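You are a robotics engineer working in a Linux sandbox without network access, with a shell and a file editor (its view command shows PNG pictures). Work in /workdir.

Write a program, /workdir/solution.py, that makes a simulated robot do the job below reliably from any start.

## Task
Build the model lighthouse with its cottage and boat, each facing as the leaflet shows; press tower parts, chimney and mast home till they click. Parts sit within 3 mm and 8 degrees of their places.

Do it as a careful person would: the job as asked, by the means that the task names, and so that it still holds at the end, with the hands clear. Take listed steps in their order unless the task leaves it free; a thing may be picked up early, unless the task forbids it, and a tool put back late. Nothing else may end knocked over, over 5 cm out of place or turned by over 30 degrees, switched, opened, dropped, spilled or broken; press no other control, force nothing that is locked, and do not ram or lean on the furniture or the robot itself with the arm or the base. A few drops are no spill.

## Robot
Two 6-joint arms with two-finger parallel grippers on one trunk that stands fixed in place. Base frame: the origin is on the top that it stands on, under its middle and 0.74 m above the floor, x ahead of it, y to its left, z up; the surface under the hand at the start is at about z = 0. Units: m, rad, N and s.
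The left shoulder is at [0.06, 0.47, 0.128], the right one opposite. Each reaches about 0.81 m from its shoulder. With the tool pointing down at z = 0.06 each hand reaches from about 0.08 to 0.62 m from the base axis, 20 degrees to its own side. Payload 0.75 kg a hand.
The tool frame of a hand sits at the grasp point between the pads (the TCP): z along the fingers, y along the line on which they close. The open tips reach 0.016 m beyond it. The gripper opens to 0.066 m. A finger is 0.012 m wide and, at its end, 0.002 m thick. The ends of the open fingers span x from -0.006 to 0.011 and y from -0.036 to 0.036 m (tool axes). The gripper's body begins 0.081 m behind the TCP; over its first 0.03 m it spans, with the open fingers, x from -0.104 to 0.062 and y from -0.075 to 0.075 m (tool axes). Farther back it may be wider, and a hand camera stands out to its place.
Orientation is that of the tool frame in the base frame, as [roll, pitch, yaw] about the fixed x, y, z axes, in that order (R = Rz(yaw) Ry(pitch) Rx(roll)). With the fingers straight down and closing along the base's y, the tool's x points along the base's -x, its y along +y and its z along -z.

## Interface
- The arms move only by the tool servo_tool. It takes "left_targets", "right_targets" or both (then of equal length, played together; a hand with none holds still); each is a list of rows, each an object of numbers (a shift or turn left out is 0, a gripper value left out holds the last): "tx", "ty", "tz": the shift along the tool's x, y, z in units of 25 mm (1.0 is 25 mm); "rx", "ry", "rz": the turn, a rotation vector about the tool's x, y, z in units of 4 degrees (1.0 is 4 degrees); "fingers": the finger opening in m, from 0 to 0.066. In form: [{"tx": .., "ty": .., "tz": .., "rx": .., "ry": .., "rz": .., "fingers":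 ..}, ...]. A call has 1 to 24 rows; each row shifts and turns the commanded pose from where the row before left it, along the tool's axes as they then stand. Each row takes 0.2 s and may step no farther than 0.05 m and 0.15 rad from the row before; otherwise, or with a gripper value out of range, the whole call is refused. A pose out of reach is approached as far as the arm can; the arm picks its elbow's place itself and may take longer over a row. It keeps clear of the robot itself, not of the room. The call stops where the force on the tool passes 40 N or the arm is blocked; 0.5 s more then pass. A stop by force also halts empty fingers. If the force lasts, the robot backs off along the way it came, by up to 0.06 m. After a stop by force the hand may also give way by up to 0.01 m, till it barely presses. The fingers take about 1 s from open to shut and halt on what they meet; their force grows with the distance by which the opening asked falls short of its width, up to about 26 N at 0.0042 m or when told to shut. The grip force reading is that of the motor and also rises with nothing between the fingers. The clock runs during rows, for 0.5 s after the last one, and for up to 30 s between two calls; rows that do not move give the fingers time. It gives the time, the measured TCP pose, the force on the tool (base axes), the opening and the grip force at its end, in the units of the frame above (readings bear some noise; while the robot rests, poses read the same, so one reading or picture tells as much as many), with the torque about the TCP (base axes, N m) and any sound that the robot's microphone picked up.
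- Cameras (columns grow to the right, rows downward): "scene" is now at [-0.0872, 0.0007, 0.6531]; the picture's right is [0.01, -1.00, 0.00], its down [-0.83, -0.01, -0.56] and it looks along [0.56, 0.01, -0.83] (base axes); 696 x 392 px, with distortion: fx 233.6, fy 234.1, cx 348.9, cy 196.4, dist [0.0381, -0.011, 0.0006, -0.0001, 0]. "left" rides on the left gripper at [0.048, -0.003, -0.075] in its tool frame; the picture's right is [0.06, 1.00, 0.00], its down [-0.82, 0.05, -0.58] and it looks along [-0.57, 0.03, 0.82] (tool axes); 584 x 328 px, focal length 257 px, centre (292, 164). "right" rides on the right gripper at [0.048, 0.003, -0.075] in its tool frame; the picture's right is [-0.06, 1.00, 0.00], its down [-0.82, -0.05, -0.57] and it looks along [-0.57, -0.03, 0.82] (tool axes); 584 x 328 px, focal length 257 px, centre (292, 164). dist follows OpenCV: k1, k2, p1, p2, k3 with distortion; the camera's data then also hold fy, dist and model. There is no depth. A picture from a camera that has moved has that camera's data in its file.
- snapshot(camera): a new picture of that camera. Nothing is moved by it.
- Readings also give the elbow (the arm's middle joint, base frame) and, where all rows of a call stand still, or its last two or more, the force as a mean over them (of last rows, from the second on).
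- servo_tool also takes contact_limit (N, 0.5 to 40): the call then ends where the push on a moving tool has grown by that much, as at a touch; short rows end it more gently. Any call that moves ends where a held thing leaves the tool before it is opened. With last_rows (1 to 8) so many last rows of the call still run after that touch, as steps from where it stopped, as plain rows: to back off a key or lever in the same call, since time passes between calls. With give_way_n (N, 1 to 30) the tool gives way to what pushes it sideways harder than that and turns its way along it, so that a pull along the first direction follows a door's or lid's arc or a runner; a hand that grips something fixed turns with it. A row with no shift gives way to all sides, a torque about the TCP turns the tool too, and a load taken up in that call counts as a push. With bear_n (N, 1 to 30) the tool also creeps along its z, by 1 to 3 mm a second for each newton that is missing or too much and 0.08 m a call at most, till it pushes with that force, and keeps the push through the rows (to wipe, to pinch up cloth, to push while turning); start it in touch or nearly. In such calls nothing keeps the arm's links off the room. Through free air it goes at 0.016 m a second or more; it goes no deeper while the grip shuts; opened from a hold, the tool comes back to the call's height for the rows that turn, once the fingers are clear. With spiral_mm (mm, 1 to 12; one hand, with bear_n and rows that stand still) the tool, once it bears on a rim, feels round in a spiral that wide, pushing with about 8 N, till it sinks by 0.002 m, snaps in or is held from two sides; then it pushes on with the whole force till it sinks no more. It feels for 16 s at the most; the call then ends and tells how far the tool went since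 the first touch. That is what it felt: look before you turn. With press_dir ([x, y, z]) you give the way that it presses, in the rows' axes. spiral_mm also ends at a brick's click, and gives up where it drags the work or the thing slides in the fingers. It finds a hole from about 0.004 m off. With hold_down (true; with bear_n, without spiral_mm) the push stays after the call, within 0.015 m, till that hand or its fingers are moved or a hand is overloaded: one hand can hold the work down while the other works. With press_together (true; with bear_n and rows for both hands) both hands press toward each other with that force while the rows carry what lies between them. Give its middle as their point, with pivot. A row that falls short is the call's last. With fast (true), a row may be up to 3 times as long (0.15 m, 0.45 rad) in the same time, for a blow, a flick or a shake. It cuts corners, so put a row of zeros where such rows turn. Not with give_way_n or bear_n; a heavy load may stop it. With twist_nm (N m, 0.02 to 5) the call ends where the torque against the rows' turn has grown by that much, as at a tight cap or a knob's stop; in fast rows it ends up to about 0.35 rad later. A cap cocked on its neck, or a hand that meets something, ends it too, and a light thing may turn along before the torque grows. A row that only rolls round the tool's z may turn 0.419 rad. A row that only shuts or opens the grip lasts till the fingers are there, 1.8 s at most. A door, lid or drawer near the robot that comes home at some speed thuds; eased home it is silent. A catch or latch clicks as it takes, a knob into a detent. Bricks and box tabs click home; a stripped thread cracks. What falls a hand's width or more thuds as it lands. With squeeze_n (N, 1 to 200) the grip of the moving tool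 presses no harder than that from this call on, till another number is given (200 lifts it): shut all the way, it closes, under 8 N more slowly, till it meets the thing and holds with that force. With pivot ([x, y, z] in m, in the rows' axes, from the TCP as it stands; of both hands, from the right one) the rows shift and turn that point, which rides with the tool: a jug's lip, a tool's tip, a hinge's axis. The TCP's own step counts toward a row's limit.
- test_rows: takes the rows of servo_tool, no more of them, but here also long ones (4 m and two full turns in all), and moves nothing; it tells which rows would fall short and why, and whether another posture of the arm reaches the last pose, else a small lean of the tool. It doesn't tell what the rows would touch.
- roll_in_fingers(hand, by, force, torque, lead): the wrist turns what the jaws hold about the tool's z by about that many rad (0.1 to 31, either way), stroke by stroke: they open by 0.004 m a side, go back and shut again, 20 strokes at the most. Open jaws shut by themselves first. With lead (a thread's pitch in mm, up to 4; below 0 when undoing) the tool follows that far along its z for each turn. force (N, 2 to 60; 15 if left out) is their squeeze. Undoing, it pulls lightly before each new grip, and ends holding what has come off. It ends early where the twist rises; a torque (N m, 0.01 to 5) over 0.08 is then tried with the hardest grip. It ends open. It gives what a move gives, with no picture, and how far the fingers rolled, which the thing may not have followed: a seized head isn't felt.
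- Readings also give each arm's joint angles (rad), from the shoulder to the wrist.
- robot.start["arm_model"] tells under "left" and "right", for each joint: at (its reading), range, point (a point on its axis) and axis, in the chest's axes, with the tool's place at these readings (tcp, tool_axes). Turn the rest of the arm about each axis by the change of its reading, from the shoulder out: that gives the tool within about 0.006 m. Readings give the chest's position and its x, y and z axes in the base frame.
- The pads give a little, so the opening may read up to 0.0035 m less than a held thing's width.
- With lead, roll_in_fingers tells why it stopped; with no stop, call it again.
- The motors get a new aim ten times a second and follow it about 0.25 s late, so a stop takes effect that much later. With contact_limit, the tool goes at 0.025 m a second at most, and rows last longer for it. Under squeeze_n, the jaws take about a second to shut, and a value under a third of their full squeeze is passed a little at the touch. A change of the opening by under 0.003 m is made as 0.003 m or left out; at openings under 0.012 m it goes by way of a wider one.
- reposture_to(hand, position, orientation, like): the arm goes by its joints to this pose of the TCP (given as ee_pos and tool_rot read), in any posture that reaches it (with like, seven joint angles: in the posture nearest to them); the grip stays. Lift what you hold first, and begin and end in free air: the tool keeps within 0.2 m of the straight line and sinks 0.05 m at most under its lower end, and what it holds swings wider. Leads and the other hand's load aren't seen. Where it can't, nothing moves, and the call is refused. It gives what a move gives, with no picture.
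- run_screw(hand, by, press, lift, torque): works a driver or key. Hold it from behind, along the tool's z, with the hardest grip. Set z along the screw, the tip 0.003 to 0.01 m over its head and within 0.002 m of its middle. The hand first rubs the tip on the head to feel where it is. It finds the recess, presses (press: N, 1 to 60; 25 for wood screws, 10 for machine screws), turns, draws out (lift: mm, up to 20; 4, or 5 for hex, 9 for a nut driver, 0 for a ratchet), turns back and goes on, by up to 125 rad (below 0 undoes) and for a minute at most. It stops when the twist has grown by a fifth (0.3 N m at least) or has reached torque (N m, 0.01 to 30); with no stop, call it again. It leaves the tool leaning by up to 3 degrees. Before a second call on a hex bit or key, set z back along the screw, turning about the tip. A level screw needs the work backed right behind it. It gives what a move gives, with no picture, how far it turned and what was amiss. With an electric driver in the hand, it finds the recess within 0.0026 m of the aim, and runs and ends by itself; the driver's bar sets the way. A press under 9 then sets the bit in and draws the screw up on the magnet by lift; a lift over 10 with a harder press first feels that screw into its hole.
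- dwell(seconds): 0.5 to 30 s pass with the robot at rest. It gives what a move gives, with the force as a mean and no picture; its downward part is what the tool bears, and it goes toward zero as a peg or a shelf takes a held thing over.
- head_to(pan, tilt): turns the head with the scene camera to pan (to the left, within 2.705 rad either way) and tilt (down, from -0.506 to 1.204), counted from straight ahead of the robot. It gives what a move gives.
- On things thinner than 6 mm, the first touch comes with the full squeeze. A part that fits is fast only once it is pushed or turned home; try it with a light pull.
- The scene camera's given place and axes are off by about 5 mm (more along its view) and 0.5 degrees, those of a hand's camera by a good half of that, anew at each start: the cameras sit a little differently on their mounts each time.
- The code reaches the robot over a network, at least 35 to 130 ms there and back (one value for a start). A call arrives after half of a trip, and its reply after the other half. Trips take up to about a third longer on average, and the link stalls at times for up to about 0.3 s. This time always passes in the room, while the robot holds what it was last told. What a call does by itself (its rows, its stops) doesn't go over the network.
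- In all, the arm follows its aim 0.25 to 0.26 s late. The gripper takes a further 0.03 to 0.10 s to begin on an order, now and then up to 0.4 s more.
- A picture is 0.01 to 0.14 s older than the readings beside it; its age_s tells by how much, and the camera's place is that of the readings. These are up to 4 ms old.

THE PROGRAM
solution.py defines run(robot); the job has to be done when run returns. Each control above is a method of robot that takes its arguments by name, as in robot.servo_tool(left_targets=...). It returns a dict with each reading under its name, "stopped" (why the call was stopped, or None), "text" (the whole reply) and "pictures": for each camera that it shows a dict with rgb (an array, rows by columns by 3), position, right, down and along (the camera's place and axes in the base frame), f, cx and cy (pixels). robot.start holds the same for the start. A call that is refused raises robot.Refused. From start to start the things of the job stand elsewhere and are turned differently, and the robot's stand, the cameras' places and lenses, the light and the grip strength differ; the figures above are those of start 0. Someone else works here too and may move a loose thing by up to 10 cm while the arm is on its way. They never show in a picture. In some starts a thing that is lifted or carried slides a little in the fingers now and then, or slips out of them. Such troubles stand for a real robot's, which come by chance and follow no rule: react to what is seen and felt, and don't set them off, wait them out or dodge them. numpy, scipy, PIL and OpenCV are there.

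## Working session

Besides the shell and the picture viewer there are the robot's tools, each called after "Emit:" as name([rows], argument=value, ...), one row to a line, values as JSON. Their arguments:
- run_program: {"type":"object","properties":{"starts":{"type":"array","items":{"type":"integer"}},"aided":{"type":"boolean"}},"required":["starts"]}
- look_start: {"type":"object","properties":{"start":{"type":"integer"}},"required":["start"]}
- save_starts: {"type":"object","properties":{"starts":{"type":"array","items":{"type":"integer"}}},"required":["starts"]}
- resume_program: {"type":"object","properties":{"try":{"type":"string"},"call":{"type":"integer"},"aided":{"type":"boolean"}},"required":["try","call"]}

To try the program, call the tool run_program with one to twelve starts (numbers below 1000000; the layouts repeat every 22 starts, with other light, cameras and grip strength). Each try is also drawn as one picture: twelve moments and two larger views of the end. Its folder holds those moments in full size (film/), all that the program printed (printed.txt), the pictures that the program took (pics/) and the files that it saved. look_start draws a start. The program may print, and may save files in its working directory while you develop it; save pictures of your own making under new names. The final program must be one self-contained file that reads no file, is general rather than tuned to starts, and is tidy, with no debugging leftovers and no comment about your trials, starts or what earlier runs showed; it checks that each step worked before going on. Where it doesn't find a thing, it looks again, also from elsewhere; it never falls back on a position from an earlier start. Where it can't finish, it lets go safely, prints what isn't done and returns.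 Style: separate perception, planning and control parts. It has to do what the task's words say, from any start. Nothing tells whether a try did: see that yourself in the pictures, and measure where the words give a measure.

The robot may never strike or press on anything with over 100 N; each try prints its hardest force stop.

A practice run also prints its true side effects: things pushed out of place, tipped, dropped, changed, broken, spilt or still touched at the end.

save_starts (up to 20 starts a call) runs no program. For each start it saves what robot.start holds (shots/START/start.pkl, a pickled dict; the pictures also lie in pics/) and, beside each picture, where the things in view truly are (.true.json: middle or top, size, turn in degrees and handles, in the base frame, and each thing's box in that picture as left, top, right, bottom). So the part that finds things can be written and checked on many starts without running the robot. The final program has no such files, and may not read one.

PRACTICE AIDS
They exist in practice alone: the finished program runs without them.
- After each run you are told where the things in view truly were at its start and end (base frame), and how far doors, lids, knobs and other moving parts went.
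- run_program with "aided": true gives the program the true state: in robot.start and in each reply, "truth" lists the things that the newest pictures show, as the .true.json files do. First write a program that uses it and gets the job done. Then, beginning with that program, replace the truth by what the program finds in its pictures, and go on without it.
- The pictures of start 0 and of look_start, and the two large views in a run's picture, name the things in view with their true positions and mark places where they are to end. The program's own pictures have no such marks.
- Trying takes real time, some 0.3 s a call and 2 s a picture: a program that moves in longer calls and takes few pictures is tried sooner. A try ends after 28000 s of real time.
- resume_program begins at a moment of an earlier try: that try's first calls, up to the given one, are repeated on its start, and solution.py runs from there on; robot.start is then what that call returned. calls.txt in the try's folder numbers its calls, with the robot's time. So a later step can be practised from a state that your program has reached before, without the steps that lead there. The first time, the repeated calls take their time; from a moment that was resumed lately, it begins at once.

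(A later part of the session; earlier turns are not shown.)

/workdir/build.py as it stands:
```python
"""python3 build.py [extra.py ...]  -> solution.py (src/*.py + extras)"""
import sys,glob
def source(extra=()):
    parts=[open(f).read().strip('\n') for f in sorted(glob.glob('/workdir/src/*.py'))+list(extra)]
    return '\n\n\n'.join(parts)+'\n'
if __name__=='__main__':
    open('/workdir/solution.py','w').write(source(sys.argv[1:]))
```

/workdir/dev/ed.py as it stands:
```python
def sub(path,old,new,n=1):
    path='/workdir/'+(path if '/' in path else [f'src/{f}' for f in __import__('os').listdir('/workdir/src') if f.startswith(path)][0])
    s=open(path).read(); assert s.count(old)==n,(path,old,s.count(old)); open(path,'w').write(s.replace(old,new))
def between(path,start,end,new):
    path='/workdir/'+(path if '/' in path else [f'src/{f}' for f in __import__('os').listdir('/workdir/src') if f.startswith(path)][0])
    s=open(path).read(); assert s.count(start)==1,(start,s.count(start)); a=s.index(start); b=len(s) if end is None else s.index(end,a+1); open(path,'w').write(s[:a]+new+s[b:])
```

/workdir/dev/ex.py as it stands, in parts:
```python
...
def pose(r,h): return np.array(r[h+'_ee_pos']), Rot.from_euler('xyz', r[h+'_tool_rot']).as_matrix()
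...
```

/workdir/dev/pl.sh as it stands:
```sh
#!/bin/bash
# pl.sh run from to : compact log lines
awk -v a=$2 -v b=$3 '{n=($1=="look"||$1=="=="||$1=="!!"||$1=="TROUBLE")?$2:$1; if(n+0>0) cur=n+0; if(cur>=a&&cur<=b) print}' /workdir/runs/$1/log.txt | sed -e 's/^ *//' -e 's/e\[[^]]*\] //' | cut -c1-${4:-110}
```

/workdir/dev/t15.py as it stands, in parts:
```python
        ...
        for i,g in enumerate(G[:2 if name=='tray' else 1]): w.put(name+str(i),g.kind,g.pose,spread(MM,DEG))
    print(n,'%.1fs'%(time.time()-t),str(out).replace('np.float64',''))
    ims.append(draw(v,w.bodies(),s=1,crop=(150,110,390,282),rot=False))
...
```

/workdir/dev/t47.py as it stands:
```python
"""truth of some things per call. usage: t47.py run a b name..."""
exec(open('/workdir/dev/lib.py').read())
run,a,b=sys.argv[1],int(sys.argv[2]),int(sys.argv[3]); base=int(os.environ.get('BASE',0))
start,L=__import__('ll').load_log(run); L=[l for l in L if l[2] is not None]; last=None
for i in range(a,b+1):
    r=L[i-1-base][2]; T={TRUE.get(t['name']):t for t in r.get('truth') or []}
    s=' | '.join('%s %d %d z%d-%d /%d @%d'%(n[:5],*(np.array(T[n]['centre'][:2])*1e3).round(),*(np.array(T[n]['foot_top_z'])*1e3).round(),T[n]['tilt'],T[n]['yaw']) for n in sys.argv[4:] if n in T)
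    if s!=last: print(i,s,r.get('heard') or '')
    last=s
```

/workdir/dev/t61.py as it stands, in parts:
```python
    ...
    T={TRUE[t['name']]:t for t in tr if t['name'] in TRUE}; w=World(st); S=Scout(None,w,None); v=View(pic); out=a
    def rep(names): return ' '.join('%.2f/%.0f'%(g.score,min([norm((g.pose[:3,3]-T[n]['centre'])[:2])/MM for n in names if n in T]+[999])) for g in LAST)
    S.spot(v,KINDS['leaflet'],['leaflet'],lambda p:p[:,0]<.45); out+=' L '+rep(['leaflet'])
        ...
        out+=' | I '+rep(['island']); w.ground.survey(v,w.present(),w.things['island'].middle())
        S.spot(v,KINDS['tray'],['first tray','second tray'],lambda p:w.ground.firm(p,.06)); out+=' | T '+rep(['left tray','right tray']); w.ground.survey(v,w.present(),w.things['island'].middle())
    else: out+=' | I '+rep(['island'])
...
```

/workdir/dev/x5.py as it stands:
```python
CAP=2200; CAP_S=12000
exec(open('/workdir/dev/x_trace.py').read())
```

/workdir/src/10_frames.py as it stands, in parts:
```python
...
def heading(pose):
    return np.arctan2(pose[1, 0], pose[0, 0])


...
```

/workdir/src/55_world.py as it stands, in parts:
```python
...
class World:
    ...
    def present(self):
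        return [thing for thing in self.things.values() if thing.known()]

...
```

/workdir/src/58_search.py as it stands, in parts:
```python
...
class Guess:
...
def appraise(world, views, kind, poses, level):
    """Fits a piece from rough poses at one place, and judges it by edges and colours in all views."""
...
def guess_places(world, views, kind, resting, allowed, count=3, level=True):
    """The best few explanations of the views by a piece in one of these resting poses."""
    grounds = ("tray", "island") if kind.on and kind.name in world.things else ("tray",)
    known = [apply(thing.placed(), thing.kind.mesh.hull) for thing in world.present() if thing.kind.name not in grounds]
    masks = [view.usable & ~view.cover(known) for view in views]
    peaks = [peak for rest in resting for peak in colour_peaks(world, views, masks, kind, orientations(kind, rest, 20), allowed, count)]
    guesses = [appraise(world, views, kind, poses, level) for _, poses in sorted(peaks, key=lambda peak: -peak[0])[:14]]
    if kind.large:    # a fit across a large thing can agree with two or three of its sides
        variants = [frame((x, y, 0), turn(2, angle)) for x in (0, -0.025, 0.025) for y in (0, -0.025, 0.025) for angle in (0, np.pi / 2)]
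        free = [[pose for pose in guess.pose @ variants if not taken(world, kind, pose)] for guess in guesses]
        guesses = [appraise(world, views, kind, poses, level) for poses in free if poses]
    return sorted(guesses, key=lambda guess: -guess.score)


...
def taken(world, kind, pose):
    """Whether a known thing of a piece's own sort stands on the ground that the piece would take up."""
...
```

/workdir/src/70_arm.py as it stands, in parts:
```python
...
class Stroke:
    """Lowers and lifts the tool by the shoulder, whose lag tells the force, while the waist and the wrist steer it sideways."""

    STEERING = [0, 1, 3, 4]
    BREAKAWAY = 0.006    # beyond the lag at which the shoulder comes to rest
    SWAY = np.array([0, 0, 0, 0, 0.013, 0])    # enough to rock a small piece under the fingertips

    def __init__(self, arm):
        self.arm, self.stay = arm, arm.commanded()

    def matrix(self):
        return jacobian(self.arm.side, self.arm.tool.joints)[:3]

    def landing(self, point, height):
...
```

Emit:
resume_program(try="032_start8", call=1349, aided=true)

```text
start 8: the program ran to its end; ended at 2205 s after 48 calls; force stops 0; side effects: none; picture: runs/036_start8/film.png
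truly, at the start (base frame, m): model island middle [0.504, -0.027, 0.02], turned 179.0 degrees; model beacon middle [0.622, -0.345, 0.02], turned 87.0 degrees; model cottage middle [0.414, 0.214, 0.022], turned 68.0 degrees; cottage roof middle [0.424, 0.323, 0.023], turned -8.0 degrees; model fishing boat middle [0.547, 0.299, 0.018], turned -15.0 degrees; wheelhouse middle [0.477, 0.215, 0.014], turned 137.0 degrees; tower foot middle [0.43, -0.263, 0.028], turned 72.0 degrees; wide red tower ring middle [0.518, -0.423, 0.026], turned 87.0 degrees; wide white tower ring middle [0.62, -0.267, 0.026], turned 87.0 degrees; narrow red tower ring middle [0.517, -0.338, 0.026], turned 87.0 degrees; narrow white tower ring middle [0.618, -0.422, 0.026], turned 87.0 degrees; tower gallery middle [0.418, -0.418, 0.015], turned 87.0 degrees; lantern glass middle [0.422, -0.338, 0.023], turned 87.0 degrees; lantern dome middle [0.526, -0.258, 0.024], turned 87.0 degrees; model chimney middle [0.539, 0.074, 0.007], turned 28.0 degrees; model mast middle [0.64, 0.16, 0.036], turned 90.0 degrees
truly, at the end (base frame, m): model island middle [0.504, -0.027, 0.02], turned 179.0 degrees; model cottage middle [0.477, -0.06, 0.047], turned 179.0 degrees; cottage roof middle [0.478, -0.061, 0.077], turned 179.0 degrees; model fishing boat middle [0.547, 0.299, 0.018], turned -15.0 degrees; wheelhouse middle [0.477, 0.215, 0.014], turned 137.0 degrees; tower foot middle [0.57, -0.047, 0.054], turned -180.0 degrees; wide red tower ring middle [0.57, -0.047, 0.09], turned 78.0 degrees; wide white tower ring middle [0.57, -0.047, 0.124], turned 78.0 degrees; narrow red tower ring middle [0.57, -0.047, 0.158], turned 29.0 degrees; narrow white tower ring middle [0.57, -0.047, 0.192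], turned 46.0 degrees; tower gallery middle [0.57, -0.047, 0.216], turned -22.0 degrees; lantern glass middle [0.57, -0.047, 0.238], turned 158.0 degrees; lantern dome middle [0.57, -0.047, 0.27], turned -165.0 degrees; model chimney middle [0.461, -0.06, 0.095], turned 78.0 degrees; model mast middle [0.64, 0.16, 0.036], turned 90.0 degrees; blue t-shirt middle [0.301, -0.605, 0.039], its own corners (two of the hem, then the upper outer ends) [[0.297, -0.528, 0.007], [0.328, -0.611, 0.002], [0.201, -0.625, 0.001], [0.373, -0.549, 0.003]], the middle of its top edge [0.226, -0.666, 0.007], 15% lying open
The model is built.
calls 1397 real 68
```

```bash
cd /workdir && python3 dev/sm.py 036_start8; bash dev/pl.sh 036_start8 1372 1392; BASE=1349 python3 dev/t47.py 036_start8 1350 1396 chimney roof
```

```text
# 036_start8
  1349 inspect chimney   True [0.5 0.2 1.4 | 0.5 -0.1 -0.0]
  1358 press again chimney  
  1358 chimney R20 top x1 p15  snap
  1395 inspect chimney   True [0.0 -0.0 -0.0 | -0.0 0.0 -0.0] [0.0 -0.0 -0.0 | -0.0 0.0 -0.0]
1372 creep lag -1 -31 5 -7 -9 2 F 12 12 1 op 24.5  rel[-0.3 0.3 14.5]
1373 creep lag -1 -31 -1 3 -6 0 F 12 13 1 op 24.5  rel[0.5 -2.0 9.6]
look 1374 r islan 0.80 roof 0.70 foot 0.81 chimn 0.77  err[-0.7 -0.1 -0.3] tilt 180/1
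1375 grip lag 0 -31 -8 -2 2 1 F 12 12 0 op 8.9  rel[-0.1 -1.2 7.6]
1376 lower0 lag 0 -5 -10 0 1 0 F -8 -8 -2 op 8.9  rel[-0.1 -1.4 4.9]
1377 lower0 lag 0 -4 -11 0 1 0 F -3 -3 3 op 8.9  rel[-0.0 -1.3 3.3]
1378 lower0 lag 0 -2 -11 0 1 0 F -6 -3 2 op 8.9  rel[-0.0 -1.3 3.3]
1379 lower3 lag 0 1 -11 0 1 0 F -6 -6 3 op 8.9  rel[0.1 -1.2 3.1]
1380 press3 lag 0 2 -1 0 2 0 F 1 2 9 op 8.9  rel[0.1 -1.2 3.0]
1381 press6 lag 0 7 0 0 4 0 F -4 -3 9 op 8.9  rel[0.1 -1.3 2.8]
1382 press9 lag -1 11 4 3 6 -2 F -4 -4 11 op 8.9  rel[0.1 -1.1 2.6]
1383 press12 lag 0 15 9 2 10 -2 F -2 -2 13 op 8.9  rel[-1.0 -2.2 2.0]
1384 press12 lag 0 15 12 0 2 -1 F -6 -7 12 op 8.9  rel[-1.1 -2.2 2.0]
1385 press12 lag 0 18 8 1 6 -3 F 3 4 17 op 8.9  rel[-0.2 -1.6 2.2]
1386 press15 lag 0 21 8 0 1 -1 F 3 2 20 op 8.9  rel[1.8 0.6 2.2]
1387 press15 lag 0 20 8 0 10 -1 F -1 -1 17 op 8.9  rel[2.0 0.6 2.0]
!! 1388  snap
1388 press15 lag 0 22 5 0 13 -2 F -4 -3 16 op 8.9  rel[0.9 -0.7 1.1]
pressed [ 0.913 -0.655  1.063]
1389 lift lag 0 -35 -5 0 -1 -1 F 12 12 -2 op 8.9  rel[-1.5 -2.6 6.3]
1390 grip lag 0 -35 -3 0 -7 -2 F -4 -4 -2 op 16.9  rel[-1.4 -3.1 6.2]
1391 creep lag 0 -4 -13 -1 0 0 F -7 -7 0 op 16.9  rel[-0.6 -2.4 6.6]
1392 creep lag 0 -7 -13 -2 -1 1 F -11 -11 -4 op 16.9  rel[0.3 -1.6 10.8]
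1350 chimn 461 -60 z88-104 /180 @78 | roof 477 -60 z58-96 /0 @179 
1379 chimn 461 -59 z88-104 /180 @78 | roof 477 -60 z58-96 /0 @179 
1383 chimn 460 -60 z86-104 /173 @78 | roof 477 -60 z58-96 /0 @179 
1385 chimn 460 -59 z87-104 /178 @78 | roof 477 -60 z58-96 /0 @179 
1386 chimn 461 -59 z86-104 /173 @78 | roof 478 -60 z58-96 /0 @179 
1387 chimn 461 -59 z86-104 /174 @78 | roof 478 -60 z58-96 /0 @178 
1388 chimn 461 -59 z87-103 /180 @78 | roof 478 -60 z58-96 /0 @178 snap
1389 chimn 461 -60 z87-103 /180 @78 | roof 478 -61 z58-96 /0 @179 
```

View /workdir/pics/b.png

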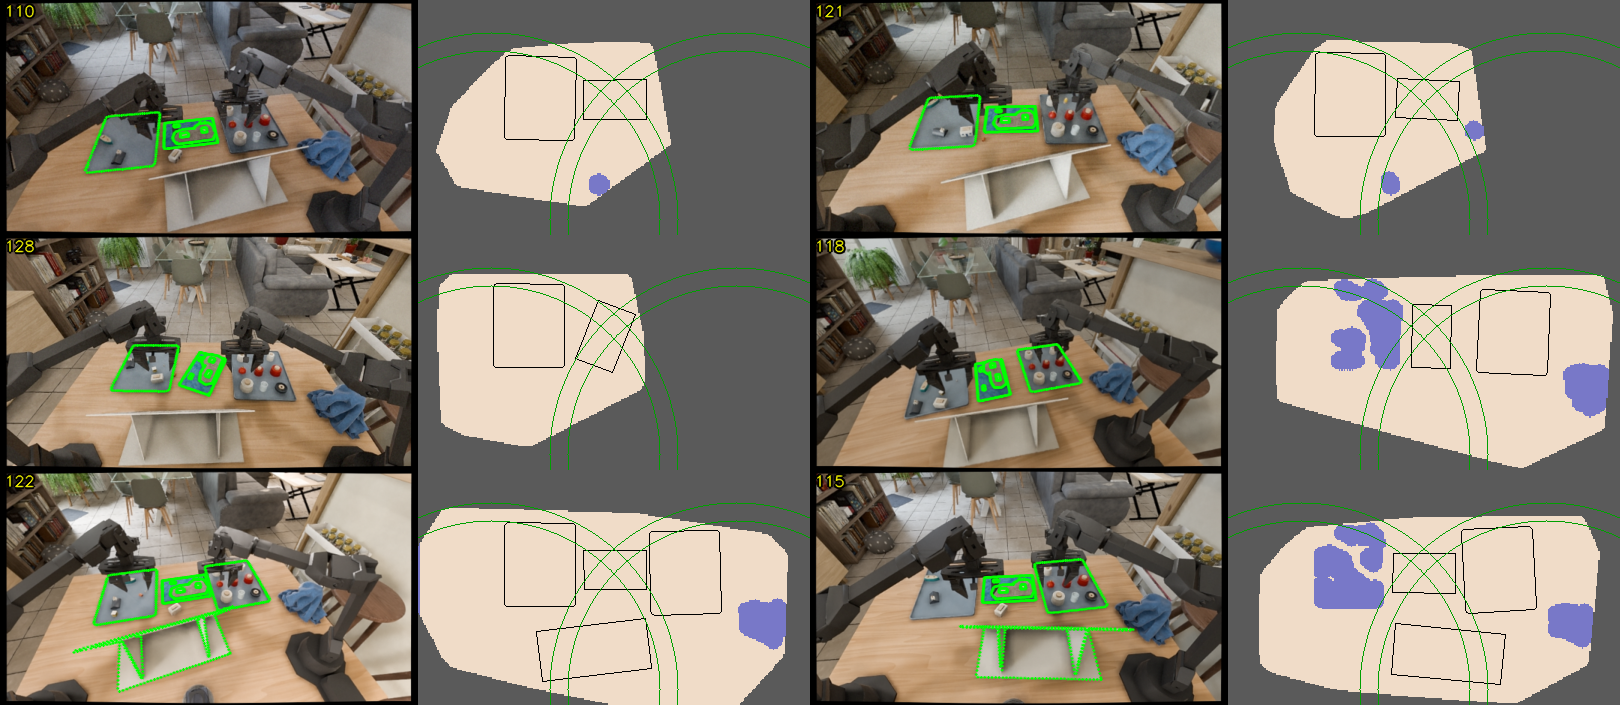

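```bash
cd /workdir && cat > /tmp/e1.py <<'EOF'
from ed import *
sub('58','''        free = [[pose for pose in guess.pose @ variants if not taken(world, kind, pose)] for guess in guesses]
        guesses = [appraise(world, views, kind, poses, level) for poses in free if poses]
''','''        guesses = [appraise(world, views, kind, [guess.pose @ variant], level) for guess in guesses for variant in variants]
''')
sub('70','0.013, 0])','0.010, 0])')
sub('dev/t61.py',"for g in LAST)","for g in LAST[:1])+str([(g.pose[:2,3].round(2).tolist(),round(np.degrees(heading(g.pose))),round(g.score,2)) for g in LAST[::6]])*('tray' in names[0])")
EOF
PYTHONPATH=dev python3 /tmp/e1.py; export OMP_NUM_THREADS=1 OPENBLAS_NUM_THREADS=1; time python3 dev/t61.py pics/b.png 110 121 128 118 122 115 | sed 's/np.float64//g'
```

```text
110 L 0.33/999 | I 0.69/5 | T 0.68/999[([0.52, 0.28], 89, (0.68)), ([0.52, 0.28], 89, (0.68)), ([0.52, 0.28], -91, (0.66)), ([0.52, 0.28], -91, (0.64)), ([0.5, 0.26], 179, (0.52)), ([0.5, 0.26], 179, (0.51)), ([0.5, 0.26], 179, (0.51)), ([0.5, 0.26], -1, (0.51)), ([0.52, 0.16], 89, (0.31))]
121 L 0.22/999 | I 0.73/3 | T 0.64/999[([0.54, 0.28], -90, (0.64)), ([0.54, 0.28], -90, (0.64)), ([0.51, 0.26], 0, (0.59)), ([0.57, 0.38], -33, (0.37)), ([0.57, 0.39], -34, (0.34)), ([0.6, -0.07], 178, (0.27)), ([0.59, -0.07], -178, (0.26)), ([0.6, -0.06], 177, (0.25)), ([0.59, -0.03], -94, (0.09))]
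128 L 0.12/999 | I 0.81/9 | T 0.64/999[([0.55, 0.32], -90, (0.64)), ([0.55, 0.32], -90, (0.64)), ([0.55, 0.32], -90, (0.62)), ([0.53, 0.3], 0, (0.51)), ([0.53, 0.3], 180, (0.49)), ([0.53, 0.3], 180, (0.49)), ([0.53, -0.09], -105, (0.24)), ([0.54, -0.06], 169, (0.23)), ([0.52, -0.04], -112, (0.23))]
118 L 0.23/999 | I 0.69/8 | T 0.57/999[([0.53, -0.34], 87, (0.57)), ([0.53, -0.35], 87, (0.57)), ([0.52, 0.19], 0, (0.55)), ([0.52, 0.19], 0, (0.54)), ([0.48, 0.13], -5, (0.47)), ([0.54, 0.22], 90, (0.47)), ([0.5, -0.37], 178, (0.43)), ([0.48, 0.1], -6, (0.41)), ([0.5, 0.15], 84, (0.35))]
122 L 0.68/999 | I 0.63/5 | T 0.60/999[([0.54, 0.28], 90, (0.6)), ([0.54, 0.28], 90, (0.6)), ([0.48, -0.25], 1, (0.5)), ([0.51, 0.25], -180, (0.49)), ([0.51, 0.25], -180, (0.49)), ([0.51, -0.27], 91, (0.47)), ([0.48, -0.25], 2, (0.46)), ([0.54, 0.18], 90, (0.32)), ([0.44, 0.15], -173, (0.3))]
115 L 0.72/999 | I 0.60/17 | T 0.53/999[([0.5, 0.26], -180, (0.53)), ([0.5, 0.26], -180, (0.52)), ([0.5, 0.26], 0, (0.5)), ([0.52, 0.28], -89, (0.48)), ([0.52, 0.28], -90, (0.47)), ([0.52, 0.28], -90, (0.47)), ([0.52, 0.28], -90, (0.47)), ([0.52, -0.29], -87, (0.47)), ([0.49, -0.26], 3, (0.43))]
real	1m52.200s
user	1m51.960s
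sys	0m0.216s
```

View /workdir/pics/b.png

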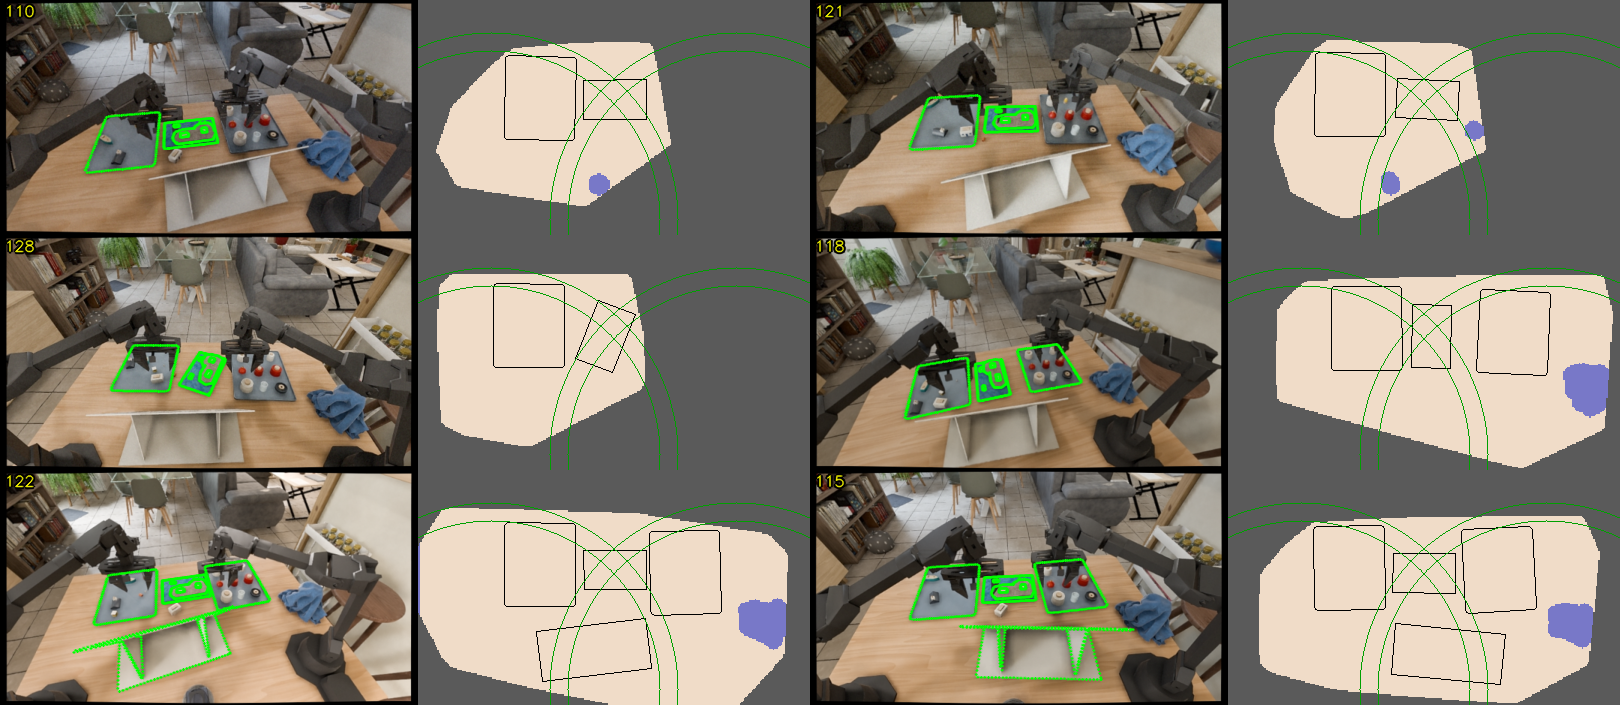

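```bash
cd /workdir && sed -i 's/lambda p:w.ground.firm(p,.06)/lambda p:p[:,0]<w.ground.far_edge()-.08/' dev/t61.py && PYTHONPATH=dev python3 -c "
from ed import *
sub('dev/t61.py','for g in LAST[::6]])','for g in [Guess(t.kind,t.pose,0) for t in w.present() if \"tray\" in t.name]])')"; export OMP_NUM_THREADS=1 OPENBLAS_NUM_THREADS=1; (python3 dev/t61.py pics/b.png 110 121 128 111 112 > /tmp/o1 &  python3 dev/t61.py pics/a.png 017_start6 017_start7 113 114 116 > /tmp/o2; wait); cat /tmp/o1 /tmp/o2; python3 build.py dev/x5.py
```

```text
110 L 0.33/999 | I 0.69/5 | T 0.68/999[([0.52, 0.28], 89, 0), ([0.54, -0.3], -89, 0)]
121 L 0.22/999 | I 0.73/3 | T 0.68/999[([0.51, -0.3], -93, 0), ([0.54, 0.28], -90, 0)]
128 L 0.12/999 | I 0.81/9 | T 0.69/999[([0.51, -0.25], -92, 0), ([0.55, 0.32], -90, 0)]
111 L 0.78/999 | I 0.73/10 | T 0.67/999[([0.55, 0.28], -90, 0), ([0.56, -0.28], 97, 0)]
112 L 0.73/999 | I 0.74/14 | T 0.74/999[([0.55, 0.23], 90, 0), ([0.54, -0.36], 87, 0)]
017_start6 L 0.76/999 | I 0.67/12 | T 0.64/999[([0.52, 0.33], -92, 0), ([0.53, -0.24], -93, 0)]
017_start7 L 0.74/999 | I 0.64/9 | T 0.78/999[([0.52, 0.29], 90, 0), ([0.55, -0.27], -94, 0)]
113 L 0.70/999 | I 0.69/5 | T 0.74/999[([0.54, -0.32], -92, 0), ([0.51, 0.25], 0, 0)]
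114 L 0.79/999 | I 0.67/8 | T 0.62/999[([0.55, -0.35], -92, 0), ([0.55, 0.23], 90, 0)]
116 L 0.66/999 | I 0.76/12 | T 0.73/999[([0.54, 0.33], 88, 0), ([0.55, -0.25], 85, 0)]
```

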